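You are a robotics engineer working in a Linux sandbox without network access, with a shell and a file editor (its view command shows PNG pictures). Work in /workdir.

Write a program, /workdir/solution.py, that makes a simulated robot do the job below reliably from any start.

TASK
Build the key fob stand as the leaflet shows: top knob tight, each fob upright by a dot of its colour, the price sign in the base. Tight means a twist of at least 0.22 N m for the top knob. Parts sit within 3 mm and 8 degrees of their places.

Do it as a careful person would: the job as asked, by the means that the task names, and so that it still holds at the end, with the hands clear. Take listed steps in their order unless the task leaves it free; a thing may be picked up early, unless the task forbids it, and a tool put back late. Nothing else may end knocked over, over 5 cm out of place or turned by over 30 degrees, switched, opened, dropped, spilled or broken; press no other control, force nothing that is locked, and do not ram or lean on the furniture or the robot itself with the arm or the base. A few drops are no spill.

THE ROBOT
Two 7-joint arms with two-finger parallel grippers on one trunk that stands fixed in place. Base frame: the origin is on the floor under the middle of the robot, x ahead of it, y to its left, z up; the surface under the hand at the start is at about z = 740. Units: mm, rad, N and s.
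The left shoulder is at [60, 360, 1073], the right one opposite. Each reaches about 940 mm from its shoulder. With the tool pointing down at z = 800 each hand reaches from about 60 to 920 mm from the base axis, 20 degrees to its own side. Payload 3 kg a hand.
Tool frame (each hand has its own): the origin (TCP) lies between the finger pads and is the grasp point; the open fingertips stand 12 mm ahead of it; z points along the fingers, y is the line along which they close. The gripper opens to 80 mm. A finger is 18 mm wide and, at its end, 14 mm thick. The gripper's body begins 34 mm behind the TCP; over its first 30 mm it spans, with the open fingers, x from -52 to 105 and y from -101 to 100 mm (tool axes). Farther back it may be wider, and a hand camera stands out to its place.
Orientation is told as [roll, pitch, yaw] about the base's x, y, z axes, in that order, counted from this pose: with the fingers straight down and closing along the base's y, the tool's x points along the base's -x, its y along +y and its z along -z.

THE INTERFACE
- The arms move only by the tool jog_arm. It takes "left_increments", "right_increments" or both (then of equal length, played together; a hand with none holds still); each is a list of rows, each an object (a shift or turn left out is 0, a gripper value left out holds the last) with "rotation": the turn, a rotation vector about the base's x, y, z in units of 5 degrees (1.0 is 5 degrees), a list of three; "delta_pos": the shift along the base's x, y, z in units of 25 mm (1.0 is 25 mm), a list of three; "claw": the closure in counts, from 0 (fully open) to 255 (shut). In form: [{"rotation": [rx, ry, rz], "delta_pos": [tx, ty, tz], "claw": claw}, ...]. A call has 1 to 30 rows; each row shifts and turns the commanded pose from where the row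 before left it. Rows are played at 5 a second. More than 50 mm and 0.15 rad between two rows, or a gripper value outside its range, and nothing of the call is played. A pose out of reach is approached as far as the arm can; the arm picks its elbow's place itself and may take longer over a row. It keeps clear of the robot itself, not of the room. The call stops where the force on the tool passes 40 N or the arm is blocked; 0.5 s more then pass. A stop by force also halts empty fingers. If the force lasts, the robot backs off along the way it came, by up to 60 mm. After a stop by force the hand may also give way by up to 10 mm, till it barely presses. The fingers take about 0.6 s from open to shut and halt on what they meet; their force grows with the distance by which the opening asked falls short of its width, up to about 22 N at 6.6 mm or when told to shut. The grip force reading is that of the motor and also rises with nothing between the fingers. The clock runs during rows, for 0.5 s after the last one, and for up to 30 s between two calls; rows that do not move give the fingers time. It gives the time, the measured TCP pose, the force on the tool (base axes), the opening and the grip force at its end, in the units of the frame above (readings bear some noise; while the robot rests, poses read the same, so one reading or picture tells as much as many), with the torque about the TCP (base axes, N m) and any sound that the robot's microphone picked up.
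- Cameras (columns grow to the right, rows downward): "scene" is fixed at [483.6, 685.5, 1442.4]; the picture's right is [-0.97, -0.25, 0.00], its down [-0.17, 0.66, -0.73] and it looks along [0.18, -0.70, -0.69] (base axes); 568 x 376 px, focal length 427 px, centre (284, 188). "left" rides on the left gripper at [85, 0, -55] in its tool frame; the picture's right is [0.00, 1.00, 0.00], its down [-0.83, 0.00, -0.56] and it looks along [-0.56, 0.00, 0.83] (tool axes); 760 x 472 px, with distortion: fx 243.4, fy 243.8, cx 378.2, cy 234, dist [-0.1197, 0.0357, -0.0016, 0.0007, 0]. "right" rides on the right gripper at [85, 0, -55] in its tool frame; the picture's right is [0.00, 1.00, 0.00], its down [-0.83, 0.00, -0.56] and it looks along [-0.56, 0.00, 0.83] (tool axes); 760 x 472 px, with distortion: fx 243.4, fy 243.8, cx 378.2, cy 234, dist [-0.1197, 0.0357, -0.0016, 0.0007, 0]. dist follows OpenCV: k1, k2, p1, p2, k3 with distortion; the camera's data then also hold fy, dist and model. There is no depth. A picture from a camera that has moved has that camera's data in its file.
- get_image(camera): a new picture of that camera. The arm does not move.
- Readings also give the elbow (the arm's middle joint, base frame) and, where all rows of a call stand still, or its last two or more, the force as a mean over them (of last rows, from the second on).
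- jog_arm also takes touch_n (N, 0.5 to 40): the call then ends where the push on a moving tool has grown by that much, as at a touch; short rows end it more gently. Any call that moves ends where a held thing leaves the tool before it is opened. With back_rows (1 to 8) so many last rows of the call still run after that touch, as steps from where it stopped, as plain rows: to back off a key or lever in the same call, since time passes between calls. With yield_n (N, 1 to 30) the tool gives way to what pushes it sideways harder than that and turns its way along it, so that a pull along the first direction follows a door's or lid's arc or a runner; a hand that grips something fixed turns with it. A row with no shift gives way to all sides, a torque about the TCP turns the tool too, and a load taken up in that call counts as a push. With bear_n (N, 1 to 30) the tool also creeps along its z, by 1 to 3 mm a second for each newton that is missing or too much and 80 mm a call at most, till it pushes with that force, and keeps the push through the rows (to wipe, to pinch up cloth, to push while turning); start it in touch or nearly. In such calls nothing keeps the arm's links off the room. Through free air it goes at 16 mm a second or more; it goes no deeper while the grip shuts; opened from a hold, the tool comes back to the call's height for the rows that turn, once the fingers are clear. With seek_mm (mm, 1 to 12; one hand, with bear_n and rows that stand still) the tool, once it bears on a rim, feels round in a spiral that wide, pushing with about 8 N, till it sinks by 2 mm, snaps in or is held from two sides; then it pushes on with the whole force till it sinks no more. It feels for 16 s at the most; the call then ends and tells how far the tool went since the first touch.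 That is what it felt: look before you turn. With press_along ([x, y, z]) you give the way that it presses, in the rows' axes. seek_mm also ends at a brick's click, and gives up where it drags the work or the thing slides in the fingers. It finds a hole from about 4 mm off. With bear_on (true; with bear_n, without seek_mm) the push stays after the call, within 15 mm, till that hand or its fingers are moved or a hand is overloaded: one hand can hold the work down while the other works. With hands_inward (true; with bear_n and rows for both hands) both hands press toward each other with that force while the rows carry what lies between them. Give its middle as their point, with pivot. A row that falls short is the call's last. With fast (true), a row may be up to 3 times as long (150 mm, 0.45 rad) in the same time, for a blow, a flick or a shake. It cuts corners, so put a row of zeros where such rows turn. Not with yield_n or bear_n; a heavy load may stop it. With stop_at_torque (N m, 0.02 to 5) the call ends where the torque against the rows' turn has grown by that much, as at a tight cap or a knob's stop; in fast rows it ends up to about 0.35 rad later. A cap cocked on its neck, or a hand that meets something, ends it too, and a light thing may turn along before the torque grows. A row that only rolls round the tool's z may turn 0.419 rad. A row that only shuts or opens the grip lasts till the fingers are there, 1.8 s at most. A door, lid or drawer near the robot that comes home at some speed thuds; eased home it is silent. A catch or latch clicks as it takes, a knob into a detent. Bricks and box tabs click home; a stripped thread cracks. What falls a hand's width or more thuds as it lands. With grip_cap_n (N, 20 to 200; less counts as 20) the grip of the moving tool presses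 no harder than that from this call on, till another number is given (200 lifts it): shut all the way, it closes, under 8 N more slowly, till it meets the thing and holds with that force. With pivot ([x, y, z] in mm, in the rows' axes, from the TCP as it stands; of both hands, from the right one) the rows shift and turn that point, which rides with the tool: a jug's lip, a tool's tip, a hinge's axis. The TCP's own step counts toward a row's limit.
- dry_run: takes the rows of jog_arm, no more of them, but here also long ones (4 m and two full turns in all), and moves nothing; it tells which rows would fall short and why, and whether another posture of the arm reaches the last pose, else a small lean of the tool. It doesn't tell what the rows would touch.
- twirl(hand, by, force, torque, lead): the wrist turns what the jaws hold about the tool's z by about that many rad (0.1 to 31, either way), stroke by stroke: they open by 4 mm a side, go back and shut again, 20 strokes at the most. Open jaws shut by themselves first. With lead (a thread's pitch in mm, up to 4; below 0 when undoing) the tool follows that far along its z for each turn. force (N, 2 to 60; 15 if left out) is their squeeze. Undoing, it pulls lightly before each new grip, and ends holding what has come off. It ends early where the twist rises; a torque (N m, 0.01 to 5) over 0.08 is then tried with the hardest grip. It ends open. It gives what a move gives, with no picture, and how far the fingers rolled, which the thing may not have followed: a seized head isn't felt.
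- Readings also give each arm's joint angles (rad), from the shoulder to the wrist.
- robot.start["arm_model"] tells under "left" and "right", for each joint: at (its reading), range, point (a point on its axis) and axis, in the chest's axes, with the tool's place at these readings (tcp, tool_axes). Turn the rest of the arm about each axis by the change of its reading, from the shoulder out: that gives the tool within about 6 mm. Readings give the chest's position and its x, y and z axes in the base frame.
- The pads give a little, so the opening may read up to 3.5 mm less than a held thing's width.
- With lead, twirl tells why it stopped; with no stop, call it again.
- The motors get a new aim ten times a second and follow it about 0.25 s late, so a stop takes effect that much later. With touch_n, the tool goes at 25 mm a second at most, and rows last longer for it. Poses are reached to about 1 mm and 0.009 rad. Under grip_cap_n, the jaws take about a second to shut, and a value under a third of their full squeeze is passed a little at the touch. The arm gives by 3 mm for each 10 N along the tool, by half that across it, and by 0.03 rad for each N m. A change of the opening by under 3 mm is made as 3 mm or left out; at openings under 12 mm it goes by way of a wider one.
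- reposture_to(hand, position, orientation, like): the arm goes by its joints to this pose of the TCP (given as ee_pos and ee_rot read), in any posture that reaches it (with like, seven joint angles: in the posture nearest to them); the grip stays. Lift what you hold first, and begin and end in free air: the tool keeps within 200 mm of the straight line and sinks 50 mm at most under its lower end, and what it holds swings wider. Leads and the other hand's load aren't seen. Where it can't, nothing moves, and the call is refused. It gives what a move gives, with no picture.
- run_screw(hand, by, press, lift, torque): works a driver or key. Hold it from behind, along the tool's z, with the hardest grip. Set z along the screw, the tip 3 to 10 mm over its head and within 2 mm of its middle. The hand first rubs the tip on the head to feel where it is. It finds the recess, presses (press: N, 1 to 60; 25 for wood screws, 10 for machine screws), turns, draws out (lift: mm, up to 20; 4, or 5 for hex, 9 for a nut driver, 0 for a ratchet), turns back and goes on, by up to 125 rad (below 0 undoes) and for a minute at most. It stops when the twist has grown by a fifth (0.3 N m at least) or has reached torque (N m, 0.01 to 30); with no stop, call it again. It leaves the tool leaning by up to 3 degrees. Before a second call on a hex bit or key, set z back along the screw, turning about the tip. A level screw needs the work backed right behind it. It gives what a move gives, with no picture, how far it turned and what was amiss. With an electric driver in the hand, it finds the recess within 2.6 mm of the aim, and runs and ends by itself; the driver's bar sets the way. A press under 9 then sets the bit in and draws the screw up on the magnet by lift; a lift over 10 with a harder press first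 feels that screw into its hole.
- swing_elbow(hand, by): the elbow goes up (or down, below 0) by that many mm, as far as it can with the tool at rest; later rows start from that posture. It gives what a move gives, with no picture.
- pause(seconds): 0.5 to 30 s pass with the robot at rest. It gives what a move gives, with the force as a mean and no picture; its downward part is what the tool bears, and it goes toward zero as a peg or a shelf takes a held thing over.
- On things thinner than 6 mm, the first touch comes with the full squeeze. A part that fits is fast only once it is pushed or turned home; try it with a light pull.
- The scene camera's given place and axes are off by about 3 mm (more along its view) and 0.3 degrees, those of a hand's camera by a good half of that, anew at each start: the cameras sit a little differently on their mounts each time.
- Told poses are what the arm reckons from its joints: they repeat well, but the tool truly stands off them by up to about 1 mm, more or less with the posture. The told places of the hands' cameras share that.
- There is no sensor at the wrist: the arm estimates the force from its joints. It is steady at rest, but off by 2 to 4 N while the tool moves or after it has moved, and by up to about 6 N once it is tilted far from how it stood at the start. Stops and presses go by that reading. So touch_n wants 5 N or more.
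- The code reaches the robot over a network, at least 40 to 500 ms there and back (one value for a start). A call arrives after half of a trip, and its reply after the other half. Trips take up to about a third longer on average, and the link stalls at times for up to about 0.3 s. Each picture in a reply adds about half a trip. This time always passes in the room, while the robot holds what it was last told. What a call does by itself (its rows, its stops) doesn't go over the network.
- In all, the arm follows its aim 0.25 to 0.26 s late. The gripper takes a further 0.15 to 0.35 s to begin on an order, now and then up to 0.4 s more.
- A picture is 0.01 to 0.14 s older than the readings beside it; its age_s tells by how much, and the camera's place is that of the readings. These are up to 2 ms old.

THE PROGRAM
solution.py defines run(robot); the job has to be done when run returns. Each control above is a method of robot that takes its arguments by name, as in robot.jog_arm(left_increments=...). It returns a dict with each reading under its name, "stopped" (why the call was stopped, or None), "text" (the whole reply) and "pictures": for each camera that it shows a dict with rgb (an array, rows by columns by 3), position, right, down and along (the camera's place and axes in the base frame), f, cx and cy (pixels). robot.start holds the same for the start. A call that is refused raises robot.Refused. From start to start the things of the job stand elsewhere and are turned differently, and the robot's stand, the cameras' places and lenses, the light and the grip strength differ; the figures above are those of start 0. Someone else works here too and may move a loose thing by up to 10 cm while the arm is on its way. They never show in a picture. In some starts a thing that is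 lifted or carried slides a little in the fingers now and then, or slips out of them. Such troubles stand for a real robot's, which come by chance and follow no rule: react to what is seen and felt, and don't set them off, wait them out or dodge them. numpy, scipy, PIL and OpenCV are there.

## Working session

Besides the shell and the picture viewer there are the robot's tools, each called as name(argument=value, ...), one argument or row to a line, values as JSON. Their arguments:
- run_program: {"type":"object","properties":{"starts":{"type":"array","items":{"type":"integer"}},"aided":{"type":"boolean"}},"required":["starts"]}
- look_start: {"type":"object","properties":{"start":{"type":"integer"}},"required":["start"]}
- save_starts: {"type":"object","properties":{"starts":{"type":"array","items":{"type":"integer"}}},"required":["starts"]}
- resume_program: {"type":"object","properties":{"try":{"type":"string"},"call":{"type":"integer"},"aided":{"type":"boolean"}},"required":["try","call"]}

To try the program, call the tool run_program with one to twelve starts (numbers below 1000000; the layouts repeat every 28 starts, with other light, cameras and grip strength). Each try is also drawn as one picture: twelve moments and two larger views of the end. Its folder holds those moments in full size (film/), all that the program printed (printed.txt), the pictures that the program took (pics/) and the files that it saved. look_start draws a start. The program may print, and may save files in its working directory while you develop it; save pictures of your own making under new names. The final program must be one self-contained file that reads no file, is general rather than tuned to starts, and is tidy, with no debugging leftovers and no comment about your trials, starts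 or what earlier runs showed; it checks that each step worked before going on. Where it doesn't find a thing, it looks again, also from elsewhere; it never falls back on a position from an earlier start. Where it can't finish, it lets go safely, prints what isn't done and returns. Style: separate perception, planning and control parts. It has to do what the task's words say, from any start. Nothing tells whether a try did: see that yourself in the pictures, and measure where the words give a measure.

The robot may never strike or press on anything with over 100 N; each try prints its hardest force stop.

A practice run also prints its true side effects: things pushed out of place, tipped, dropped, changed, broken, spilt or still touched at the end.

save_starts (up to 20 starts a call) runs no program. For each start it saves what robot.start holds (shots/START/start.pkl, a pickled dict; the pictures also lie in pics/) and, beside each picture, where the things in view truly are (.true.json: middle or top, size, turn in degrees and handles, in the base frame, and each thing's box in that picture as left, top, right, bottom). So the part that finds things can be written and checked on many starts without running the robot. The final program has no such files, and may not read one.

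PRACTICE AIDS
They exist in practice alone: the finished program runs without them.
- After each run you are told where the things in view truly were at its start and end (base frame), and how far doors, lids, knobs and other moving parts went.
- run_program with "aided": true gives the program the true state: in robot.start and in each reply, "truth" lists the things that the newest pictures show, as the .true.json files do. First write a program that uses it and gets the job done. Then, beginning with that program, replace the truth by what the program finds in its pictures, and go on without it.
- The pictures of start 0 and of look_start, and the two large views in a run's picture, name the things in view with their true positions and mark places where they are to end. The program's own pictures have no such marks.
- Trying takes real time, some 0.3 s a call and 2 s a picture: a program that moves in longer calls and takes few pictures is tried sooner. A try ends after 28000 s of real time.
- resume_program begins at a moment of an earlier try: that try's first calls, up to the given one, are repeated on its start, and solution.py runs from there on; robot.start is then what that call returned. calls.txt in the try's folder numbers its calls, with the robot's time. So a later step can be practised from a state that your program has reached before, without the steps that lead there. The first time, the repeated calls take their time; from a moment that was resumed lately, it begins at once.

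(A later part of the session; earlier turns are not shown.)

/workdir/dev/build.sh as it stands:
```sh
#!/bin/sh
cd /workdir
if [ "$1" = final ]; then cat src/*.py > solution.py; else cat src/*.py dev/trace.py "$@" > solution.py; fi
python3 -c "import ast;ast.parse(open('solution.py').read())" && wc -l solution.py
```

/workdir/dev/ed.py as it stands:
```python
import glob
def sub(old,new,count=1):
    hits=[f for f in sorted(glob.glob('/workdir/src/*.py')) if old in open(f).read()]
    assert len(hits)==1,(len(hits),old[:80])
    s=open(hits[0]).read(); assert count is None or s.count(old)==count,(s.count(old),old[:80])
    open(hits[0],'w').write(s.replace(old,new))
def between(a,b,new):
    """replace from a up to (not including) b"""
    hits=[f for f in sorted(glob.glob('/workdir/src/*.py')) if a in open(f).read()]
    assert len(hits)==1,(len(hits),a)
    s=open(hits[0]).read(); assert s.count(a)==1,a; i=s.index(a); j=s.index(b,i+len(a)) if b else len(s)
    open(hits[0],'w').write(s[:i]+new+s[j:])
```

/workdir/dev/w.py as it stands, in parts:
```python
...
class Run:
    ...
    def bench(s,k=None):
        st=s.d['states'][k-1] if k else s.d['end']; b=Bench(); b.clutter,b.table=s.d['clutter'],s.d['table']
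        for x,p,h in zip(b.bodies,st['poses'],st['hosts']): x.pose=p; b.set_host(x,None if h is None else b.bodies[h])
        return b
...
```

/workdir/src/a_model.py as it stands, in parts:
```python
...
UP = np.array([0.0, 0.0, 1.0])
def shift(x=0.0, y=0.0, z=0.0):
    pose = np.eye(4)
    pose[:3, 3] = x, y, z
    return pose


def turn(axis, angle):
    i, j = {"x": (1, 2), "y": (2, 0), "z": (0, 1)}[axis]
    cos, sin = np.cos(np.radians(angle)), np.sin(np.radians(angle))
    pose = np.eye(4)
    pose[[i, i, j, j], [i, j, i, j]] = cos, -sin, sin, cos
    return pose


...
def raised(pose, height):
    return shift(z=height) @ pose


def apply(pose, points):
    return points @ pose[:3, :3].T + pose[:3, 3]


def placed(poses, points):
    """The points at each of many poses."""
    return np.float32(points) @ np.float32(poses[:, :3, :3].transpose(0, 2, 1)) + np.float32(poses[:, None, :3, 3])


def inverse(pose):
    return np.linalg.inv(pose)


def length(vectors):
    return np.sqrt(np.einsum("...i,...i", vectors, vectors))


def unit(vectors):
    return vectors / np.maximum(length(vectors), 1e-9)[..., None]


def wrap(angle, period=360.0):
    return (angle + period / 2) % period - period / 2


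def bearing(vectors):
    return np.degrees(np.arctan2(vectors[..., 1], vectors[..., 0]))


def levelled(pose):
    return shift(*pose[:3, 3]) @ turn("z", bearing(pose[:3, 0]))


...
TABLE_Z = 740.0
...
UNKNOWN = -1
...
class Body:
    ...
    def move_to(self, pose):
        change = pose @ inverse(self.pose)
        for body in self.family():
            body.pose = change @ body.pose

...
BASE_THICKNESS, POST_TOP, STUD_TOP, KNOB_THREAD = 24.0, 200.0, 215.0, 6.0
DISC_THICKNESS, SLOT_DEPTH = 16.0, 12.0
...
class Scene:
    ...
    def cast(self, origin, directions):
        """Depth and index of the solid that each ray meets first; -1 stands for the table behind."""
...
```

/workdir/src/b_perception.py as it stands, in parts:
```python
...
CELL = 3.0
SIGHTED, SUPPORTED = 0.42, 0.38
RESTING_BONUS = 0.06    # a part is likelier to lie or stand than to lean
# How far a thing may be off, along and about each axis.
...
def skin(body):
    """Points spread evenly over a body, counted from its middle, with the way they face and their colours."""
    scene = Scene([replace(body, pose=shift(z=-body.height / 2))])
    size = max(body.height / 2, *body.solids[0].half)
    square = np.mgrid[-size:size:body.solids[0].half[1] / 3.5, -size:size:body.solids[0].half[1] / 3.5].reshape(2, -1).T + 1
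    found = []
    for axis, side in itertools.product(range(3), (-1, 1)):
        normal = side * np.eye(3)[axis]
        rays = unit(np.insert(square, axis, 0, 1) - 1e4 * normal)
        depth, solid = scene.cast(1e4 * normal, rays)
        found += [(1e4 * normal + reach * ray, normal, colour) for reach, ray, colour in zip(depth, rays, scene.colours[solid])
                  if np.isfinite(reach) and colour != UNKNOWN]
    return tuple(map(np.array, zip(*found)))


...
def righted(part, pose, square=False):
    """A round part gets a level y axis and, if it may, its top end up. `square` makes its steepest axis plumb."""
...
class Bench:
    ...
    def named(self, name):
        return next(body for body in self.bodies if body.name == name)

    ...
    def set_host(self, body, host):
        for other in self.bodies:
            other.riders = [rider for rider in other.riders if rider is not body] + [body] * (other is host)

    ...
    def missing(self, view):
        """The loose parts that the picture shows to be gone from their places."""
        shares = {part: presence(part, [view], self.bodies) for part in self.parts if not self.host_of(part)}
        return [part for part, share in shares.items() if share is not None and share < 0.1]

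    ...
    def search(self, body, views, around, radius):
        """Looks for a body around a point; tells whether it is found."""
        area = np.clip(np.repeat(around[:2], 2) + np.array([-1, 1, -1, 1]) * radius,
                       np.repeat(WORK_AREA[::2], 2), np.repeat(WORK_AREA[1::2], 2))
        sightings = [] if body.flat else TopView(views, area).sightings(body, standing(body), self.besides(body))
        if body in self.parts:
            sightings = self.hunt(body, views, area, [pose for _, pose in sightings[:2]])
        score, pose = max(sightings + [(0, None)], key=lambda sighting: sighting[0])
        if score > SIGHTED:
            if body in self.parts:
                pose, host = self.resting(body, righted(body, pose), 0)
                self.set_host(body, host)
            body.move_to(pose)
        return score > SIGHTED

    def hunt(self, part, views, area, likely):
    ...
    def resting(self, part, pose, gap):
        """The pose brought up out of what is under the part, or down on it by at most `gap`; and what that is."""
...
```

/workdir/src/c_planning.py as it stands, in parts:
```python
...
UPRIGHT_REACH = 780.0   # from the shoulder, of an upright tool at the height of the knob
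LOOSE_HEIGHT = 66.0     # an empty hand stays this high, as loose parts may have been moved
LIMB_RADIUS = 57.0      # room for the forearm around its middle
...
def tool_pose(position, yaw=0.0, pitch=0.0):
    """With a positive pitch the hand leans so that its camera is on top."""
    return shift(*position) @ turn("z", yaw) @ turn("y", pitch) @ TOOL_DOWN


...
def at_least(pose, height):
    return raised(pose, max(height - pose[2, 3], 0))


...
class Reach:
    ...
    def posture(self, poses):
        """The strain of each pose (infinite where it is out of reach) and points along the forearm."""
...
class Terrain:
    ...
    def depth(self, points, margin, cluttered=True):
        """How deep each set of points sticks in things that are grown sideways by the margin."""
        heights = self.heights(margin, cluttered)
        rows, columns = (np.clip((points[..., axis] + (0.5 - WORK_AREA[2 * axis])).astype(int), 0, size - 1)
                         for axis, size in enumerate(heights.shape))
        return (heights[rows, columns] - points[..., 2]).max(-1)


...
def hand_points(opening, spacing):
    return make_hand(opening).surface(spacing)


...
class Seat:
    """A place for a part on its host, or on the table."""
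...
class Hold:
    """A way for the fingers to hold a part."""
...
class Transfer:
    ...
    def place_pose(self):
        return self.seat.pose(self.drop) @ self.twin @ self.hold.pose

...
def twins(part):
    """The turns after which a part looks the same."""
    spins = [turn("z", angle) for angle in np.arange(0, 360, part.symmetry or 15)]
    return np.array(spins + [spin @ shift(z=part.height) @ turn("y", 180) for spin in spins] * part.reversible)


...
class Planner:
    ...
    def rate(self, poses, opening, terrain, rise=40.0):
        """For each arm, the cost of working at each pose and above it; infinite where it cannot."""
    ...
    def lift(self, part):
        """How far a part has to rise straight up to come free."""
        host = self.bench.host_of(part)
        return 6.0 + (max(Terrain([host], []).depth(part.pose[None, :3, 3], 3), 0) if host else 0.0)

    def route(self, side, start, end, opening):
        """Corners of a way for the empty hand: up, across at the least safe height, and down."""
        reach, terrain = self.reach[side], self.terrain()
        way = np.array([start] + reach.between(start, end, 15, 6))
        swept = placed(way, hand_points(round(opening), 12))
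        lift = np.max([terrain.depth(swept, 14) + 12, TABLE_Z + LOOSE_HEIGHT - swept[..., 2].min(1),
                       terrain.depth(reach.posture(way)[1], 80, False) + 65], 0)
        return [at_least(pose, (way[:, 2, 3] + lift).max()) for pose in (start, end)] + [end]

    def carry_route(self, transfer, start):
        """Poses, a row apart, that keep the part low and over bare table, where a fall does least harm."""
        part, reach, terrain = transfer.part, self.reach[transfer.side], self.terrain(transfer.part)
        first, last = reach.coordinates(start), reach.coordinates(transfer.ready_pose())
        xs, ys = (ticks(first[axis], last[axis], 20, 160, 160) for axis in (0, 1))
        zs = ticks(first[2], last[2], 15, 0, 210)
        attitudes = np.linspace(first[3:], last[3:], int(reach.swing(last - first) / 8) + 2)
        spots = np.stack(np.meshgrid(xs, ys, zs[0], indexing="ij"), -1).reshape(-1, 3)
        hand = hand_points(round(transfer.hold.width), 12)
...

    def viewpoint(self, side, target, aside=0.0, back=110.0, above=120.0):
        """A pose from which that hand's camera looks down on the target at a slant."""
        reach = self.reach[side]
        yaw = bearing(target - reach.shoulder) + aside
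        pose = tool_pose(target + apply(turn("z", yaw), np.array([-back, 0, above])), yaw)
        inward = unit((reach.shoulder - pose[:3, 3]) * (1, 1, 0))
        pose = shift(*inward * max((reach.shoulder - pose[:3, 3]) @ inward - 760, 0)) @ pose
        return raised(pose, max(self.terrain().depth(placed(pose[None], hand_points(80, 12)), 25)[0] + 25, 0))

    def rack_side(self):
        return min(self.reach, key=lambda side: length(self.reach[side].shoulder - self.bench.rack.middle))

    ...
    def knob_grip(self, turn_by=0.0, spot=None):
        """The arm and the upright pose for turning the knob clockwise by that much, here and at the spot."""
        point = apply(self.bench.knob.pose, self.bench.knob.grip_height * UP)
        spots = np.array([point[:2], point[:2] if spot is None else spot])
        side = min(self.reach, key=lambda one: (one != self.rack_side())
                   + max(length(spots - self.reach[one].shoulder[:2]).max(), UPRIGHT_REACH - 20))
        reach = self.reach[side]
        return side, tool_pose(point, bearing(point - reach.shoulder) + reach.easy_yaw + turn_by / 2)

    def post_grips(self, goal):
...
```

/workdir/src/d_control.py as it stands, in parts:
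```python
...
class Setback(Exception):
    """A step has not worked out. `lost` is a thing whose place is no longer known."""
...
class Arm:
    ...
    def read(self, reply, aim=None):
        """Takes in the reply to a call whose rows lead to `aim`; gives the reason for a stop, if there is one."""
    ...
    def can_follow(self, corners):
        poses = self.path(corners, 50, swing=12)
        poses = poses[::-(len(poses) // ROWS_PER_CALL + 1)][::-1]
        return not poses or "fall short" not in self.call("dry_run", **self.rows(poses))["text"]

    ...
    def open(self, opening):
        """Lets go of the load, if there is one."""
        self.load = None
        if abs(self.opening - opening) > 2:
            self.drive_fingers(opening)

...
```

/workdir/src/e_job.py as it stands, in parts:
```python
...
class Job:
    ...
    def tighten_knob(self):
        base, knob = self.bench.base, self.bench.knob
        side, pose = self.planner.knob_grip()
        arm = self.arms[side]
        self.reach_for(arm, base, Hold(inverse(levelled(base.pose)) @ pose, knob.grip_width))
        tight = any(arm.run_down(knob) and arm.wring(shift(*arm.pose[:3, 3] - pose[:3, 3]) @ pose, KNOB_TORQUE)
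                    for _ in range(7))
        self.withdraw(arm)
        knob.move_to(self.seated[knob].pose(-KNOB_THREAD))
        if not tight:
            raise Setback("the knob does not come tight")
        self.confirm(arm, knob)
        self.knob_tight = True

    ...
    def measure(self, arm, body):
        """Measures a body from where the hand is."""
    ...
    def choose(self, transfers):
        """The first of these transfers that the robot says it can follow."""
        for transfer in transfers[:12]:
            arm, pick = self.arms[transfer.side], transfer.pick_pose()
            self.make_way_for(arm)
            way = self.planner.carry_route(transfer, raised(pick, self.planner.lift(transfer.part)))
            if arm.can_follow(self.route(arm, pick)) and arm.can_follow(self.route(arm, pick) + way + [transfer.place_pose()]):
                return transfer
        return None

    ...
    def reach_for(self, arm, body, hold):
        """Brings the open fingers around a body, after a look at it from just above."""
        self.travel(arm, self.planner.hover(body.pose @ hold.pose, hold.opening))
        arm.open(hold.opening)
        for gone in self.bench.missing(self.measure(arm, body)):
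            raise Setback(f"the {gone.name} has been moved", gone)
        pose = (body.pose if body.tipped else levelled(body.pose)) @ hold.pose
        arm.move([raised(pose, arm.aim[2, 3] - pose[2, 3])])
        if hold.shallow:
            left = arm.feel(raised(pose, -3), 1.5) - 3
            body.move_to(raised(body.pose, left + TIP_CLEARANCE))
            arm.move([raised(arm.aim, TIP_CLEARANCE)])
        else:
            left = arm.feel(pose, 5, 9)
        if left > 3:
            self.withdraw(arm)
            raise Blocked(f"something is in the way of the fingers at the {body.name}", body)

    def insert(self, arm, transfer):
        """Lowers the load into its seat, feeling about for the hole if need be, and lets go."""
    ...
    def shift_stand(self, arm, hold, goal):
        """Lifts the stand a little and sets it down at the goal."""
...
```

```bash
cd /workdir && cat > tmp/e1.py <<'EOF'
exec(open('/workdir/dev/ed.py').read())
between('''    def route(self, side, start, end, opening):''','''    def carry_route(''','''    def headroom(self, side, poses, opening, margin):
        """How far the empty hand could sink from each pose and still keep the margin from all things."""
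        terrain, swept = self.terrain(), placed(poses, hand_points(round(opening), 12))
        return -np.max([terrain.depth(swept, margin) + margin - 2, TABLE_Z + LOOSE_HEIGHT - swept[..., 2].min(1),
                        terrain.depth(self.reach[side].posture(poses)[1], 80, False) + 65], 0)

    def route(self, side, start, end, opening):
        """Corners of a way for the empty hand: up, across at the least safe height, and down."""
        way = np.array([start] + self.reach[side].between(start, end, 15, 6))
        height = (way[:, 2, 3] - self.headroom(side, way, opening, 14)).max()
        return [at_least(start, height), at_least(end, height), end]

''')
between('''    def viewpoint(self, side, target''','''    def rack_side(''','''    def viewpoint(self, side, target, aside=0.0, back=110.0, above=120.0):
        """A pose from which that hand's camera looks down on the target; for a far one the hand leans."""
        reach = self.reach[side]
        frame = shift(*target) @ turn("z", bearing(target - reach.shoulder))
        leans = np.arange(0, 46, 5)
        poses = np.array([frame @ turn("y", -lean) @ turn("z", aside) @ tool_pose((-back, 0, above)) for lean in leans])
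        for _ in range(2):
            poses[:, 2, 3] -= np.minimum(self.headroom(side, poses, 80, 25), 0)
        return poses[np.argmin(reach.posture(poses)[0] + leans / 8)]

''')
sub('''SIGHTED, SUPPORTED = 0.42, 0.38
''','''SIGHTED, HUNTED, SUPPORTED = 0.42, 0.35, 0.38    # least scores for a thing, a strayed part and a fit
''')
sub('''        if score > SIGHTED:
            if body in self.parts:
                pose, host = self.resting(body, righted(body, pose), 0)
                self.set_host(body, host)
            body.move_to(pose)
        return score > SIGHTED
''','''        if score < (HUNTED if body in self.parts else SIGHTED):
            return False
        if body in self.parts:
            pose, host = self.resting(body, righted(body, pose), 0)
            self.set_host(body, host)
        body.move_to(pose)
        return True
''')
sub('''        for gone in self.bench.missing(self.measure(arm, body)):
            raise Setback(f"the {gone.name} has been moved", gone)
''','''        gone = self.bench.missing(self.measure(arm, body))
        if gone:
            raise Setback(f"the {gone[0].name} has been moved", gone[0])
''')
EOF
python3 tmp/e1.py && dev/build.sh && awk 'length>120{print FILENAME":"FNR": "$0}' src/*.py
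```

```text
2174 solution.py
src/b_perception.py:325:     square = np.mgrid[-size:size:body.solids[0].half[1] / 3.5, -size:size:body.solids[0].half[1] / 3.5].reshape(2, -1).T + 1
src/b_perception.py:331:         found += [(1e4 * normal + reach * ray, normal, colour) for reach, ray, colour in zip(depth, rays, scene.colours[solid])
src/b_perception.py:349:         """For each picture: from -1 to 1, whether it bears out these colours at the points; and the way to its camera."""
src/c_planning.py:108:         return np.r_[pose[:3, 3], lean.as_rotvec(degrees=True), easy + wrap(bearing(lean.inv().apply(-pose[:3, 0])) - easy)]
src/c_planning.py:219:         return raised(self.place_pose(), self.seat.entry - self.drop + (STUD_TOP - POST_TOP + 10 if self.seat.slides else 15))
src/c_planning.py:281:         seats[f"{colour} fob"] = [Seat(bench.named(tier), turn("z", angle) @ slot, SLOT_DEPTH) for angle in range(first, 360, 90)]
src/c_planning.py:319:         close = np.isfinite(crowding) & (terrain.depth(hand, 4, False) > np.maximum(TABLE_Z + 0.1 - hand[..., 2].min(1), -4))
src/c_planning.py:337:                 drops[index] = np.maximum(terrain.depth(placed(poses[index], hand_points(hold.opening, 6)), 4, False) + 6, 0)
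src/c_planning.py:366:             for side, picks in self.rate(np.array(poses)[:, None] @ twins(part) @ hold.pose, hold.opening, terrain).items():
src/c_planning.py:438:             tight = np.maximum(terrain.depth(swept, 6, False) + 2, terrain.depth(limb, LIMB_RADIUS, False) + LIMB_RADIUS)
src/c_planning.py:481:         return any(length((self.bench.base.middle - reach.shoulder)[:2]) < UPRIGHT_REACH for reach in self.reach.values())
src/d_control.py:76:         return {f"{self.side}_increments": [{"delta_pos": (offset / 25).tolist(), "rotation": (spin / 5).tolist(), **extra}
src/e_job.py:231:             if arm.can_follow(self.route(arm, pick)) and arm.can_follow(self.route(arm, pick) + way + [transfer.place_pose()]):
src/e_job.py:326:             side, pose = self.planner.knob_grip(wrap(bearing(base.pose[:3, 0]) - bearing(goal[:3, 0]) - 170) + 170, goal[:2, 3])
src/e_job.py:327:             self.shift_stand(self.arms[side], Hold(inverse(levelled(base.pose)) @ pose, self.bench.knob.grip_width), goal)
```

```bash
cd /workdir && cat > tmp/e1.py <<'EOF'
exec(open('/workdir/dev/ed.py').read())
between('''    size = max(body.height / 2, *body.solids[0].half)''','''    return tuple(map(np.array, zip(*found)))''','''    size, spacing = max(body.height / 2, *body.solids[0].half), body.solids[0].half[1] / 3.5
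    square = np.mgrid[-size:size:spacing, -size:size:spacing].reshape(2, -1).T + 1
    found = []
    for axis, side in itertools.product(range(3), (-1, 1)):
        normal = side * np.eye(3)[axis]
        rays = unit(np.insert(square, axis, 0, 1) - 1e4 * normal)
        depths, solids = scene.cast(1e4 * normal, rays)
        found += [(1e4 * normal + depth * ray, normal, colour)
                  for depth, ray, colour in zip(depths, rays, scene.colours[solids])
                  if np.isfinite(depth) and colour != UNKNOWN]
''')
sub('''"""For each picture: from -1 to 1, whether it bears out these colours at the points; and the way to its camera."""''',
    '''"""For each picture: from -1 to 1, whether it shows these colours at the points; and the way to its lens."""''')
sub('''        return np.r_[pose[:3, 3], lean.as_rotvec(degrees=True), easy + wrap(bearing(lean.inv().apply(-pose[:3, 0])) - easy)]
''','''        yaw = bearing(lean.inv().apply(-pose[:3, 0]))
        return np.r_[pose[:3, 3], lean.as_rotvec(degrees=True), easy + wrap(yaw - easy)]
''')
sub('''        return raised(self.place_pose(), self.seat.entry - self.drop + (STUD_TOP - POST_TOP + 10 if self.seat.slides else 15))
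''','''        clearance = STUD_TOP - POST_TOP + 10 if self.seat.slides else 15
        return raised(self.place_pose(), self.seat.entry - self.drop + clearance)
''')
sub('''        seats[f"{colour} fob"] = [Seat(bench.named(tier), turn("z", angle) @ slot, SLOT_DEPTH) for angle in range(first, 360, 90)]
''','''        seats[f"{colour} fob"] = [Seat(bench.named(tier), turn("z", angle) @ slot, SLOT_DEPTH)
                                  for angle in range(first, 360, 90)]
''')
sub('''        close = np.isfinite(crowding) & (terrain.depth(hand, 4, False) > np.maximum(TABLE_Z + 0.1 - hand[..., 2].min(1), -4))
''','''        in_table = TABLE_Z - hand[..., 2].min(1)
        close = np.isfinite(crowding) & (terrain.depth(hand, 4, False) > np.maximum(in_table + 0.1, -4))
''')
sub('''                drops[index] = np.maximum(terrain.depth(placed(poses[index], hand_points(hold.opening, 6)), 4, False) + 6, 0)
''','''                hand = placed(poses[index], hand_points(hold.opening, 6))
                drops[index] = np.maximum(terrain.depth(hand, 4, False) + 6, 0)
''')
sub('''            for side, picks in self.rate(np.array(poses)[:, None] @ twins(part) @ hold.pose, hold.opening, terrain).items():
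''','''            grips = np.array(poses)[:, None] @ twins(part) @ hold.pose
            for side, picks in self.rate(grips, hold.opening, terrain).items():
''')
sub('''            tight = np.maximum(terrain.depth(swept, 6, False) + 2, terrain.depth(limb, LIMB_RADIUS, False) + LIMB_RADIUS)
''','''            tight = np.maximum(terrain.depth(swept, 6, False) + 2,
                               terrain.depth(limb, LIMB_RADIUS, False) + LIMB_RADIUS)
''')
sub('''        return any(length((self.bench.base.middle - reach.shoulder)[:2]) < UPRIGHT_REACH for reach in self.reach.values())
''','''        post = self.bench.base.middle
        return any(length((post - reach.shoulder)[:2]) < UPRIGHT_REACH for reach in self.reach.values())
''')
sub('''        return {f"{self.side}_increments": [{"delta_pos": (offset / 25).tolist(), "rotation": (spin / 5).tolist(), **extra}
                                            for offset, spin in steps]}
''','''        rows = [{"delta_pos": (offset / 25).tolist(), "rotation": (spin / 5).tolist()} for offset, spin in steps]
        return {f"{self.side}_increments": [row | extra for row in rows]}
''')
sub('''            way = self.planner.carry_route(transfer, raised(pick, self.planner.lift(transfer.part)))
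            if arm.can_follow(self.route(arm, pick)) and arm.can_follow(self.route(arm, pick) + way + [transfer.place_pose()]):
''','''            approach = self.route(arm, pick)
            way = self.planner.carry_route(transfer, raised(pick, self.planner.lift(transfer.part)))
            if arm.can_follow(approach) and arm.can_follow(approach + way + [transfer.place_pose()]):
''')
sub('''            side, pose = self.planner.knob_grip(wrap(bearing(base.pose[:3, 0]) - bearing(goal[:3, 0]) - 170) + 170, goal[:2, 3])
            self.shift_stand(self.arms[side], Hold(inverse(levelled(base.pose)) @ pose, self.bench.knob.grip_width), goal)
''','''            clockwise = wrap(bearing(base.pose[:3, 0]) - bearing(goal[:3, 0]) - 170) + 170
            side, hold = self.planner.knob_grip(clockwise, goal[:2, 3])
            self.shift_stand(self.arms[side], hold, goal)
''')
sub('''        """The arm and the upright pose for turning the knob clockwise by that much, here and at the spot."""
        point = apply(self.bench.knob.pose, self.bench.knob.grip_height * UP)
''','''        """The arm, and its hold on the stand, for turning the knob clockwise by that much, here and at the spot."""
        base, knob = self.bench.base, self.bench.knob
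        point = apply(knob.pose, knob.grip_height * UP)
''')
sub('''        return side, tool_pose(point, bearing(point - reach.shoulder) + reach.easy_yaw + turn_by / 2)
''','''        pose = tool_pose(point, bearing(point - reach.shoulder) + reach.easy_yaw + turn_by / 2)
        return side, Hold(inverse(levelled(base.pose)) @ pose, knob.grip_width)
''')
sub('''        side, pose = self.planner.knob_grip()
        arm = self.arms[side]
        self.reach_for(arm, base, Hold(inverse(levelled(base.pose)) @ pose, knob.grip_width))
''','''        side, hold = self.planner.knob_grip()
        arm, pose = self.arms[side], levelled(base.pose) @ hold.pose
        self.reach_for(arm, base, hold)
''')
EOF
python3 tmp/e1.py && dev/build.sh && awk 'length>120{print FILENAME":"FNR": "$0}' src/*.py; cat dev/trace.py | head -100; cat tmp/mockA.txt
```

```text
2187 solution.py


# ---- dev tracing ----
import builtins, pickle, time, traceback, sys
np.set_printoptions(precision=1, suppress=True, linewidth=250)
_log = open('log.txt', 'w'); _T0 = time.time(); _S = dict(t=0, n=0, job=None, depth=0, pics=0)
def L(*a): builtins.print('%4d %5.0f' % (_S['n'], _S['t']), ' ' * _S['depth'], *a, file=_log, flush=True)
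def print(*a): L('PRINT', *a); builtins.print('[%d]' % _S['n'], *[str(x).replace('Trying again, as the ', '')[:110] for x in a])
def _p(T): return np.r_[T[:3, 3], Rotation.from_matrix(T[:3, :3]).as_euler('xyz', degrees=True)]
def _f(x):
    if isinstance(x, np.ndarray): return str(_p(x @ TOOL_DOWN if x[2, 2] < -0.3 else x)) if x.shape == (4, 4) else str(x)
    if isinstance(x, Body): return x.name
    if isinstance(x, Hold): return 'H(%s z%s w%.0f+%.0f%s)' % (x.pose[:3, 3], x.pose[:3, 2], x.width, x.room, ' shallow' * bool(x.shallow))
    if isinstance(x, Arm): return x.side
    if isinstance(x, Transfer): return 'T(%s %s c%.1f pick%s place%s drop%.0f)' % (x.side, x.part.name, x.cost, _f(x.pick_pose()), _f(x.place_pose()), x.drop) + _f(x.hold) * x.part.tipped + ' relay' * (not x.seat.host)
    if isinstance(x, (list, tuple)): return '[' + ','.join(_f(y) for y in x[:3]) + (',..%d]' % len(x) if len(x) > 3 else ']')
    if isinstance(x, (float, np.floating)): return '%.2f' % x
    if isinstance(x, (str, int, bool, np.bool_, np.integer, type(None))): return str(x)
    return type(x).__name__
def _wrap(cls, name, enter=True):
    f = getattr(cls, name, None)
    if f is None: return
    def g(self, *a, **k):
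        if enter: L('>', name, *[_f(x) for x in a][:0 if name == 'choose' else 9])
        _S['depth'] += 1
        try: r = f(self, *a, **k)
        finally: _S['depth'] -= 1
        if not enter: L('=', name, *[_f(x) for x in a][:0 if name == 'choose' else 1], '->', _f(r))
        return r
    setattr(cls, name, g)
for _n in 'survey tighten_knob find shift_stand finish inspect'.split(): _wrap(Job, _n)
_wrap(Job, 'choose', False)
for _n in 'feel run_down wring'.split(): _wrap(Arm, _n, False)
for _n in 'survey'.split(): _wrap(Bench, _n, False)
for _n in 'better_spot stand_goal'.split(): _wrap(Planner, _n, False)
_search = Bench.search
def _search2(self, body, views, *a):
    r = _search(self, body, views, *a); L('search', body.name, 'pic', _S['pics'], len(views), r, body.middle, 'z', np.round(body.pose[:3, 2], 2).tolist(), 'xz %.2f' % body.pose[2, 0], _f(self.host_of(body))); return r
Bench.search = _search2
_fit = fit
def fit(body, views, others, spread, frame=None):
    pose, support = _fit(body, views, others, spread, frame)
    who = sys._getframe(1).f_code.co_name
    if who not in ('sightings', 'sighting', 'calibrate'):
        o, s = step_between(body.pose, pose)
        if frame is not None: o, s = o @ frame[:3, :3], s @ frame[:3, :3]
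        L('fit', who, body.name, 'pic', _S['pics'], _p(pose), 'd', np.array2string(np.r_[o, s], precision=2), 'sup %.2f' % support,
          'pres', _f(presence(body, views, others)) if who != 'grip_seen' else '')
    return pose, support
def _state():
    j = _S['job']; b = j.bench
    return dict(poses=[x.pose for x in b.bodies], hosts=[b.bodies.index(b.host_of(x)) if b.host_of(x) else None for x in b.bodies],
                cams={s: (a.camera.to_tool, a.camera.mount_error, a.camera.table_tone) for s, a in j.arms.items()},
                arms={s: (a.pose, a.opening, b.bodies.index(a.load) if a.load else None, a.grip) for s, a in j.arms.items()},
                todo=[b.bodies.index(x) for x in j.to_place], tight=j.knob_tight, n=_S['n'], pic=_S['pics'])
_init = Job.__init__
def _init2(self, robot): _S['job'] = self; _init(self, robot)
Job.__init__ = _init2
_states = []
class _Spy:
    def __init__(s, r): s._r = r; s.start = r.start; s.Refused = r.Refused
    def __getattr__(s, name):
        def call(**k):
            try: d = getattr(s._r, name)(**k)
            except s.Refused as e: L('REFUSED', name, e); raise
            _S['n'] += 1; _S['t'] = d.get('t', _S['t'])
            side = k.get('hand') or k.get('camera') or ('left' if 'left_increments' in k else 'right')
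            if name == 'get_image':
                _S['pics'] += 1; st = _state(); st['side'] = side
                st['cam'] = {a: b for a, b in d['pictures'][side].items() if a != 'rgb'}; _states.append(st); L('pic', _S['pics'], side)
            elif name == 'dry_run':
                if 'fall short' in d['text'] or _S['n'] < 40: L('dry', len(k[side + '_increments']), d['text'][:250])
            else:
                g = lambda key: np.array(d[side + '_' + key])
                L(name[:3], side[0], len(k.get(side + '_increments', ())), {a: b for a, b in k.items() if 'incr' not in a and a not in ('hand', 'position', 'orientation', 'like')} or '', g('ee_pos'), np.degrees(g('ee_rot')),
                  'F', g('contact_force'), 'Tz %.2f' % g('wrist_torque')[2], 'w', g('width'), 'q', np.array2string(g('joint angles'), precision=3), (d['stopped'] or '')[:110], d.get('heard', ''),
                  [l for l in d['text'].split('\n') if not l.startswith(('left', 'right', 'chest', 't:'))] if name == 'twirl' else '')
                if d.get('heard'): _S.setdefault('heard', []).append((_S['n'], str(d['heard'])[:25]))
            return d
        return call
_run = run
def run(robot):
    try: _run(_Spy(robot))
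    except Exception: L(traceback.format_exc()); builtins.print(traceback.format_exc()[-700:])
    finally:
        b = _S['job'].bench
        pickle.dump(dict(states=_states, clutter=b.clutter, table=b.table, end=_state()), open('states.pkl', 'wb'))
        builtins.print('calls', _S['n'], 'pics', _S['pics'], 'sim', _S['t'], 'real %.0f' % (time.time() - _T0), 'heard', [n for n, _ in _S.get('heard', [])])
10 186s slips 0 relays 1 stand 4 hits [] []
```

run_program(
  starts=[61,62,66,64,74,56,58,60],
)

```text
start 61: the program ran to its end; ended at 1150 s after 513 calls; force stops 0; side effects: none; picture: runs/022_start61/film.png
truly, at the start (base frame, mm): stand base middle [816.0, -79.0, 847.0], turned -101.0 degrees; short sleeve middle [683.0, -11.0, 750.0], turned -109.0 degrees; long sleeve middle [807.0, 309.0, 767.0], turned -42.0 degrees; orange sleeve middle [655.0, -121.0, 762.0], turned -128.0 degrees; large tier middle [906.0, 130.0, 755.0], turned -170.0 degrees; small tier middle [877.0, -255.0, 755.0], turned -172.0 degrees; red key fob middle [666.0, -230.0, 778.0], turned -99.0 degrees; blue key fob middle [656.0, -291.0, 778.0], turned -99.0 degrees; red key fob middle [705.0, -236.0, 778.0], turned -99.0 degrees; blue key fob middle [695.0, -297.0, 778.0], turned -99.0 degrees; red key fob middle [745.0, -243.0, 778.0], turned -99.0 degrees; blue key fob middle [735.0, -304.0, 778.0], turned -99.0 degrees; red key fob middle [784.0, -249.0, 778.0], turned -99.0 degrees; blue key fob middle [774.0, -310.0, 778.0], turned -99.0 degrees; green key fob middle [646.0, -352.0, 778.0], turned -99.0 degrees; green key fob middle [685.0, -359.0, 778.0], turned -99.0 degrees
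truly, at the end (base frame, mm): stand base middle [737.0, -36.0, 847.0], turned -109.0 degrees; long sleeve middle [765.0, -46.0, 841.0], turned -45.0 degrees; orange sleeve middle [765.0, -46.0, 920.0], turned -130.0 degrees; large tier middle [765.0, -47.0, 799.0], turned 161.0 degrees; small tier middle [765.0, -46.0, 883.0], turned 161.0 degrees; red key fob middle [790.0, 25.0, 822.0], turned 161.0 degrees; blue key fob middle [833.0, -14.0, 822.0], turned 116.0 degrees; red key fob middle [740.0, -118.0, 822.0], turned 161.0 degrees; blue key fob middle [697.0, -80.0, 822.0], turned 116.0 degrees; red key fob middle [693.0, -22.0, 822.0], turned 71.0 degrees; blue key fob middle [798.0, -115.0, 822.0], turned -154.0 degrees; red key fob middle [837.0, -71.0, 822.0], turned 71.0 degrees; blue key fob middle [732.0, 21.0, 822.0], turned -154.0 degrees; green key fob middle [778.0, -8.0, 906.0], turned 161.0 degrees; green key fob middle [727.0, -33.0, 906.0], turned 71.0 degrees; green key fob middle [802.0, -59.0, 906.0], turned -109.0 degrees
[98] long sleeve is not where it was.
[513] The key fob stand is built.
calls 513 pics 82 sim 1149.4 real 1466 heard [38, 90]

start 62: the program ran to its end; ended at 1993 s after 686 calls; force stops 0; side effects: none; picture: runs/022_start62/film.png
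truly, at the start (base frame, mm): stand base middle [759.0, 83.0, 847.0], turned -97.0 degrees; short sleeve middle [657.0, 229.0, 750.0], turned -155.0 degrees; long sleeve middle [914.0, 144.0, 767.0], turned 80.0 degrees; orange sleeve middle [584.0, 25.0, 762.0], turned 164.0 degrees; large tier middle [763.0, 379.0, 755.0], turned -87.0 degrees; small tier middle [842.0, -92.0, 755.0], turned -167.0 degrees; red key fob middle [610.0, -100.0, 778.0], turned -87.0 degrees; blue key fob middle [613.0, -162.0, 778.0], turned -87.0 degrees; red key fob middle [650.0, -98.0, 778.0], turned -87.0 degrees; blue key fob middle [653.0, -160.0, 778.0], turned -87.0 degrees; red key fob middle [690.0, -96.0, 778.0], turned -87.0 degrees; blue key fob middle [693.0, -158.0, 778.0], turned -87.0 degrees; red key fob middle [730.0, -94.0, 778.0], turned -87.0 degrees; blue key fob middle [733.0, -156.0, 778.0], turned -87.0 degrees; green key fob middle [616.0, -224.0, 778.0], turned -87.0 degrees; green key fob middle [656.0, -222.0, 778.0], turned -87.0 degrees
truly, at the end (base frame, mm): stand base middle [683.0, 94.0, 847.0], turned 23.0 degrees; long sleeve middle [671.0, 122.0, 841.0], turned -138.0 degrees; orange sleeve middle [671.0, 122.0, 920.0], turned -84.0 degrees; large tier middle [671.0, 122.0, 799.0], turned 22.0 degrees; small tier middle [671.0, 122.0, 883.0], turned 22.0 degrees; red key fob middle [601.0, 94.0, 822.0], turned -67.0 degrees; blue key fob middle [602.0, 152.0, 822.0], turned -113.0 degrees; red key fob middle [742.0, 151.0, 822.0], turned -68.0 degrees; blue key fob middle [741.0, 93.0, 822.0], turned -113.0 degrees; red key fob middle [642.0, 192.0, 822.0], turned -158.0 degrees; blue key fob middle [641.0, 52.0, 822.0], turned -23.0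 degrees; red key fob middle [699.0, 52.0, 822.0], turned 22.0 degrees; blue key fob middle [701.0, 192.0, 822.0], turned 157.0 degrees; green key fob middle [634.0, 108.0, 906.0], turned -68.0 degrees; green key fob middle [708.0, 138.0, 906.0], turned 112.0 degrees; green key fob middle [656.0, 159.0, 906.0], turned 22.0 degrees
[156] knob is not where it was.
[486] sign has slipped from the fingers.
[502] Trying again, as no arm can take the sign to its place.
[517] Trying again, as no arm can take the sign to its place.
[532] Trying again, as no arm can take the sign to its place.
[547] Trying again, as no arm can take the sign to its place.
[562] Trying again, as no arm can take the sign to its place.
[577] Trying again, as no arm can take the sign to its place.
[592] Trying again, as no arm can take the sign to its place.
[607] Trying again, as no arm can take the sign to its place.
[622] Trying again, as no arm can take the sign to its place.
[638] Trying again, as no arm can take the sign to its place.
[654] Trying again, as no arm can take the sign to its place.
[669] Trying again, as no arm can take the sign to its place.
[685] Trying again, as no arm can take the sign to its place.
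[685] Stopped, as the work does not get on.
[686] Not done: sign not in place.
calls 686 pics 141 sim 1993.0 real 2318 heard [38, 67]

start 66: the program ran to its end; ended at 1203 s after 541 calls; force stops 0; side effects: none; picture: runs/022_start66/film.png
truly, at the start (base frame, mm): stand base middle [859.0, 67.0, 847.0], turned -107.0 degrees; short sleeve middle [647.0, 448.0, 750.0], turned -8.0 degrees; long sleeve middle [675.0, -64.0, 767.0], turned -6.0 degrees; orange sleeve middle [680.0, 78.0, 762.0], turned -28.0 degrees; large tier middle [826.0, 340.0, 755.0], turned 122.0 degrees; small tier middle [910.0, -126.0, 755.0], turned -76.0 degrees; red key fob middle [681.0, -130.0, 778.0], turned -88.0 degrees; blue key fob middle [683.0, -192.0, 778.0], turned -88.0 degrees; red key fob middle [721.0, -129.0, 778.0], turned -88.0 degrees; blue key fob middle [723.0, -191.0, 778.0], turned -88.0 degrees; red key fob middle [761.0, -127.0, 778.0], turned -88.0 degrees; blue key fob middle [763.0, -189.0, 778.0], turned -88.0 degrees; red key fob middle [801.0, -126.0, 778.0], turned -88.0 degrees; blue key fob middle [803.0, -188.0, 778.0], turned -88.0 degrees; green key fob middle [685.0, -254.0, 778.0], turned -88.0 degrees; green key fob middle [725.0, -253.0, 778.0], turned -88.0 degrees
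truly, at the end (base frame, mm): stand base middle [760.0, 43.0, 847.0], turned 3.0 degrees; long sleeve middle [759.0, 73.0, 841.0], turned 132.0 degrees; orange sleeve middle [759.0, 74.0, 920.0], turned 79.0 degrees; large tier middle [759.0, 73.0, 799.0], turned -87.0 degrees; small tier middle [759.0, 73.0, 883.0], turned 3.0 degrees; red key fob middle [835.0, 76.0, 822.0], turned 93.0 degrees; blue key fob middle [703.0, 123.0, 822.0], turned -132.0 degrees; red key fob middle [762.0, -3.0, 822.0], turned 3.0 degrees; blue key fob middle [811.0, 129.0, 822.0], turned -43.0 degrees; red key fob middle [683.0, 69.0, 822.0], turned -87.0 degrees; blue key fob middle [708.0, 16.0, 822.0], turned -42.0 degrees; red key fob middle [756.0, 148.0, 822.0], turned -177.0 degrees; blue key fob middle [815.0, 21.0, 822.0], turned 47.0 degrees; green key fob middle [761.0, 34.0, 906.0], turned 3.0 degrees; green key fob middle [799.0, 76.0, 906.0], turned -87.0 degrees; green key fob middle [757.0, 113.0, 906.0], turned -176.0 degrees
[34] short sleeve has shifted in the fingers.
[541] The key fob stand is built.
calls 541 pics 86 sim 1202.5 real 1551 heard [80, 99]

start 64: the program ran to its end; ended at 1140 s after 570 calls; force stops 0; side effects: none; picture: runs/022_start64/film.png
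truly, at the start (base frame, mm): stand base middle [767.0, -10.0, 847.0], turned -93.0 degrees; short sleeve middle [593.0, -47.0, 750.0], turned 86.0 degrees; long sleeve middle [618.0, 67.0, 767.0], turned -37.0 degrees; orange sleeve middle [677.0, 170.0, 762.0], turned -14.0 degrees; large tier middle [846.0, 207.0, 755.0], turned 82.0 degrees; small tier middle [894.0, -218.0, 755.0], turned 10.0 degrees; red key fob middle [608.0, -167.0, 778.0], turned -98.0 degrees; blue key fob middle [599.0, -228.0, 778.0], turned -98.0 degrees; red key fob middle [647.0, -172.0, 778.0], turned -98.0 degrees; blue key fob middle [639.0, -234.0, 778.0], turned -98.0 degrees; red key fob middle [687.0, -178.0, 778.0], turned -98.0 degrees; blue key fob middle [678.0, -239.0, 778.0], turned -98.0 degrees; red key fob middle [727.0, -183.0, 778.0], turned -98.0 degrees; blue key fob middle [718.0, -245.0, 778.0], turned -98.0 degrees; green key fob middle [591.0, -289.0, 778.0], turned -98.0 degrees; green key fob middle [630.0, -295.0, 778.0], turned -98.0 degrees
truly, at the end (base frame, mm): stand base middle [723.0, -10.0, 847.0], turned 23.0 degrees; long sleeve middle [712.0, 18.0, 841.0], turned 31.0 degrees; orange sleeve middle [711.0, 18.0, 920.0], turned 96.0 degrees; large tier middle [712.0, 18.0, 799.0], turned -157.0 degrees; small tier middle [711.0, 18.0, 883.0], turned -157.0 degrees; red key fob middle [641.0, -12.0, 822.0], turned -67.0 degrees; blue key fob middle [683.0, -52.0, 822.0], turned -22.0 degrees; red key fob middle [781.0, 48.0, 822.0], turned -67.0 degrees; blue key fob middle [740.0, 89.0, 822.0], turned -22.0 degrees; red key fob middle [681.0, 88.0, 822.0], turned 23.0 degrees; blue key fob middle [782.0, -10.0, 822.0], turned -112.0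 degrees; red key fob middle [741.0, -52.0, 822.0], turned -157.0 degrees; blue key fob middle [641.0, 46.0, 822.0], turned 68.0 degrees; green key fob middle [696.0, 55.0, 906.0], turned -157.0 degrees; green key fob middle [675.0, 2.0, 906.0], turned 113.0 degrees; green key fob middle [748.0, 34.0, 906.0], turned -68.0 degrees
[570] The key fob stand is built.
calls 570 pics 77 sim 1139.8 real 1518 heard [47, 73]

start 74: the program ran to its end; ended at 1141 s after 481 calls; force stops 0; side effects: none; picture: runs/022_start74/film.png
truly, at the start (base frame, mm): stand base middle [778.0, 102.0, 847.0], turned -88.0 degrees; short sleeve middle [593.0, 161.0, 750.0], turned 170.0 degrees; long sleeve middle [603.0, 53.0, 767.0], turned -55.0 degrees; orange sleeve middle [852.0, 250.0, 762.0], turned 157.0 degrees; large tier middle [807.0, 425.0, 755.0], turned -60.0 degrees; small tier middle [856.0, -76.0, 755.0], turned -84.0 degrees; red key fob middle [619.0, -69.0, 778.0], turned -90.0 degrees; blue key fob middle [619.0, -131.0, 778.0], turned -90.0 degrees; red key fob middle [659.0, -69.0, 778.0], turned -90.0 degrees; blue key fob middle [659.0, -131.0, 778.0], turned -90.0 degrees; red key fob middle [699.0, -69.0, 778.0], turned -90.0 degrees; blue key fob middle [699.0, -131.0, 778.0], turned -90.0 degrees; red key fob middle [739.0, -68.0, 778.0], turned -90.0 degrees; blue key fob middle [739.0, -130.0, 778.0], turned -90.0 degrees; green key fob middle [619.0, -193.0, 778.0], turned -90.0 degrees; green key fob middle [659.0, -193.0, 778.0], turned -90.0 degrees
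truly, at the end (base frame, mm): stand base middle [703.0, 108.0, 847.0], turned 17.0 degrees; long sleeve middle [694.0, 137.0, 841.0], turned 39.0 degrees; orange sleeve middle [694.0, 137.0, 920.0], turned -97.0 degrees; large tier middle [695.0, 137.0, 799.0], turned 17.0 degrees; small tier middle [694.0, 137.0, 883.0], turned 17.0 degrees; red key fob middle [622.0, 115.0, 822.0], turned -73.0 degrees; blue key fob middle [658.0, 70.0, 822.0], turned -29.0 degrees; red key fob middle [717.0, 64.0, 822.0], turned 17.0 degrees; blue key fob middle [761.0, 101.0, 822.0], turned -118.0 degrees; red key fob middle [767.0, 159.0, 822.0], turned 107.0 degrees; blue key fob middle [730.0, 204.0, 822.0], turned -28.0 degrees; red key fob middle [672.0, 209.0, 822.0], turned -164.0 degrees; blue key fob middle [627.0, 172.0, 822.0], turned -119.0 degrees; green key fob middle [706.0, 99.0, 906.0], turned 17.0 degrees; green key fob middle [682.0, 175.0, 906.0], turned -164.0 degrees; green key fob middle [732.0, 148.0, 906.0], turned -74.0 degrees
[481] The key fob stand is built.
calls 481 pics 77 sim 1141.1 real 1405 heard [39, 61]

start 56: the program ran to its end; ended at 1385 s after 987 calls; force stops 5, the hardest at 56 N; side effects: none; picture: runs/022_start56/film.png
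truly, at the start (base frame, mm): stand base middle [710.0, -51.0, 847.0], turned -104.0 degrees; short sleeve middle [552.0, -41.0, 750.0], turned -76.0 degrees; long sleeve middle [588.0, 247.0, 767.0], turned -62.0 degrees; orange sleeve middle [688.0, 358.0, 762.0], turned -148.0 degrees; large tier middle [770.0, 176.0, 755.0], turned -16.0 degrees; small tier middle [770.0, -241.0, 755.0], turned -121.0 degrees; red key fob middle [528.0, -184.0, 778.0], turned -104.0 degrees; blue key fob middle [514.0, -244.0, 778.0], turned -104.0 degrees; red key fob middle [567.0, -194.0, 778.0], turned -104.0 degrees; blue key fob middle [552.0, -254.0, 778.0], turned -104.0 degrees; red key fob middle [606.0, -203.0, 778.0], turned -104.0 degrees; blue key fob middle [591.0, -263.0, 778.0], turned -104.0 degrees; red key fob middle [645.0, -213.0, 778.0], turned -104.0 degrees; blue key fob middle [630.0, -273.0, 778.0], turned -104.0 degrees; green key fob middle [499.0, -305.0, 778.0], turned -104.0 degrees; green key fob middle [538.0, -314.0, 778.0], turned -104.0 degrees
truly, at the end (base frame, mm): stand base middle [711.0, -51.0, 847.0], turned -104.0 degrees; long sleeve middle [741.0, -58.0, 841.0], turned -57.0 degrees; orange sleeve middle [740.0, -58.0, 920.0], turned -177.0 degrees; large tier middle [740.0, -58.0, 799.0], turned -14.0 degrees; small tier middle [740.0, -58.0, 883.0], turned -103.0 degrees; red key fob middle [528.0, -184.0, 778.0], turned -104.0 degrees; blue key fob middle [514.0, -244.0, 778.0], turned -104.0 degrees; red key fob middle [567.0, -194.0, 778.0], turned -104.0 degrees; blue key fob middle [552.0, -254.0, 778.0], turned -104.0 degrees; red key fob middle [606.0, -203.0, 778.0], turned -104.0 degrees; blue key fob middle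 [591.0, -263.0, 778.0], turned -104.0 degrees; red key fob middle [645.0, -213.0, 778.0], turned -104.0 degrees; blue key fob middle [630.0, -273.0, 778.0], turned -104.0 degrees; green key fob middle [499.0, -305.0, 778.0], turned -104.0 degrees; green key fob middle [538.0, -314.0, 778.0], turned -104.0 degrees; green key fob middle [577.0, -324.0, 778.0], turned -104.0 degrees
[134] knob has slipped from the fingers.
[311] knob does not go into its place.
[312] left arm has not got to its aim (stopped in row 20 (left hand): the force on the tool passed its limit at 40 N
[313] left arm has not got to its aim (stopped in row 3 (left hand): the force on the tool passed its limit at 40 N 
[314] left arm has not got to its aim (stopped in row 3 (left hand): the force on the tool passed its limit at 56 N 
[315] left arm has not got to its aim (stopped in row 3 (left hand): the force on the tool passed its limit at 52 N 
[318] left arm has not got to its aim (stopped in row 1 (left hand): the force on the tool passed its limit at 43 N 
[411] knob does not go into its place.
[436] knob has slipped from the fingers.
[523] knob does not go into its place.
[612] knob does not go into its place.
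[702] knob does not go into its place.
[793] knob does not go into its place.
[885] knob does not go into its place.
[978] knob does not go into its place.
[978] Stopped, as the work does not get on.
[987] Not done: knob not in place, red fob not in place, red fob not in place, red fob not in place, red fob not in 
calls 987 pics 88 sim 1385.0 real 1708 heard [37, 61]

start 58: the program ran to its end; ended at 1019 s after 472 calls; force stops 0; side effects: none; picture: runs/022_start58/film.png
truly, at the start (base frame, mm): stand base middle [709.0, 96.0, 847.0], turned -101.0 degrees; short sleeve middle [623.0, 316.0, 750.0], turned -36.0 degrees; long sleeve middle [665.0, 433.0, 767.0], turned -40.0 degrees; orange sleeve middle [536.0, 102.0, 762.0], turned 149.0 degrees; large tier middle [846.0, 415.0, 755.0], turned -121.0 degrees; small tier middle [786.0, -87.0, 755.0], turned -89.0 degrees; red key fob middle [558.0, -79.0, 778.0], turned -94.0 degrees; blue key fob middle [553.0, -141.0, 778.0], turned -94.0 degrees; red key fob middle [598.0, -82.0, 778.0], turned -94.0 degrees; blue key fob middle [593.0, -144.0, 778.0], turned -94.0 degrees; red key fob middle [638.0, -85.0, 778.0], turned -94.0 degrees; blue key fob middle [633.0, -147.0, 778.0], turned -94.0 degrees; red key fob middle [678.0, -89.0, 778.0], turned -94.0 degrees; blue key fob middle [673.0, -150.0, 778.0], turned -94.0 degrees; green key fob middle [548.0, -203.0, 778.0], turned -94.0 degrees; green key fob middle [588.0, -206.0, 778.0], turned -94.0 degrees
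truly, at the end (base frame, mm): stand base middle [667.0, 91.0, 847.0], turned 34.0 degrees; long sleeve middle [650.0, 116.0, 841.0], turned 98.0 degrees; orange sleeve middle [650.0, 116.0, 920.0], turned -71.0 degrees; large tier middle [650.0, 116.0, 799.0], turned 34.0 degrees; small tier middle [649.0, 116.0, 883.0], turned 34.0 degrees; red key fob middle [586.0, 74.0, 822.0], turned -56.0 degrees; blue key fob middle [635.0, 41.0, 822.0], turned -11.0 degrees; red key fob middle [712.0, 158.0, 822.0], turned -56.0 degrees; blue key fob middle [664.0, 190.0, 822.0], turned -11.0 degrees; red key fob middle [692.0, 53.0, 822.0], turned -146.0 degrees; blue key fob middle [724.0, 101.0, 822.0], turned -102.0 degrees; red key fob middle [607.0, 179.0, 822.0], turned 34.0 degrees; blue key fob middle [575.0, 131.0, 822.0], turned 78.0 degrees; green key fob middle [672.0, 83.0, 906.0], turned 34.0 degrees; green key fob middle [627.0, 149.0, 906.0], turned -146.0 degrees; green key fob middle [616.0, 94.0, 906.0], turned -56.0 degrees
[472] The key fob stand is built.
calls 472 pics 75 sim 1019.0 real 1247 heard [37, 61]

start 60: the program ran to its end; ended at 1209 s after 464 calls; force stops 0; side effects: none; picture: runs/022_start60/film.png
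truly, at the start (base frame, mm): stand base middle [745.0, 139.0, 847.0], turned -125.0 degrees; short sleeve middle [607.0, 387.0, 750.0], turned 144.0 degrees; long sleeve middle [622.0, 316.0, 767.0], turned 110.0 degrees; orange sleeve middle [563.0, 71.0, 762.0], turned 125.0 degrees; large tier middle [785.0, 428.0, 755.0], turned 78.0 degrees; small tier middle [838.0, -64.0, 755.0], turned -163.0 degrees; red key fob middle [611.0, -89.0, 778.0], turned -84.0 degrees; blue key fob middle [617.0, -150.0, 778.0], turned -84.0 degrees; red key fob middle [651.0, -85.0, 778.0], turned -84.0 degrees; blue key fob middle [657.0, -146.0, 778.0], turned -84.0 degrees; red key fob middle [691.0, -80.0, 778.0], turned -84.0 degrees; blue key fob middle [697.0, -142.0, 778.0], turned -84.0 degrees; red key fob middle [731.0, -76.0, 778.0], turned -84.0 degrees; blue key fob middle [737.0, -138.0, 778.0], turned -84.0 degrees; green key fob middle [624.0, -212.0, 778.0], turned -84.0 degrees; green key fob middle [664.0, -208.0, 778.0], turned -84.0 degrees
truly, at the end (base frame, mm): stand base middle [687.0, 91.0, 847.0], turned 35.0 degrees; long sleeve middle [670.0, 115.0, 841.0], turned -95.0 degrees; orange sleeve middle [670.0, 115.0, 920.0], turned -81.0 degrees; large tier middle [669.0, 115.0, 799.0], turned -145.0 degrees; small tier middle [669.0, 115.0, 883.0], turned 35.0 degrees; red key fob middle [732.0, 159.0, 822.0], turned 125.0 degrees; blue key fob middle [744.0, 102.0, 822.0], turned 80.0 degrees; red key fob middle [713.0, 53.0, 822.0], turned 35.0 degrees; blue key fob middle [683.0, 190.0, 822.0], turned -10.0 degrees; red key fob middle [626.0, 177.0, 822.0], turned -145.0 degrees; blue key fob middle [594.0, 128.0, 822.0], turned 80.0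 degrees; red key fob middle [607.0, 72.0, 822.0], turned -55.0 degrees; blue key fob middle [656.0, 40.0, 822.0], turned -11.0 degrees; green key fob middle [702.0, 139.0, 906.0], turned 125.0 degrees; green key fob middle [647.0, 148.0, 906.0], turned -145.0 degrees; green key fob middle [637.0, 92.0, 906.0], turned 125.0 degrees
[464] The key fob stand is built.
calls 464 pics 73 sim 1209.2 real 1356 heard [37, 57]
```

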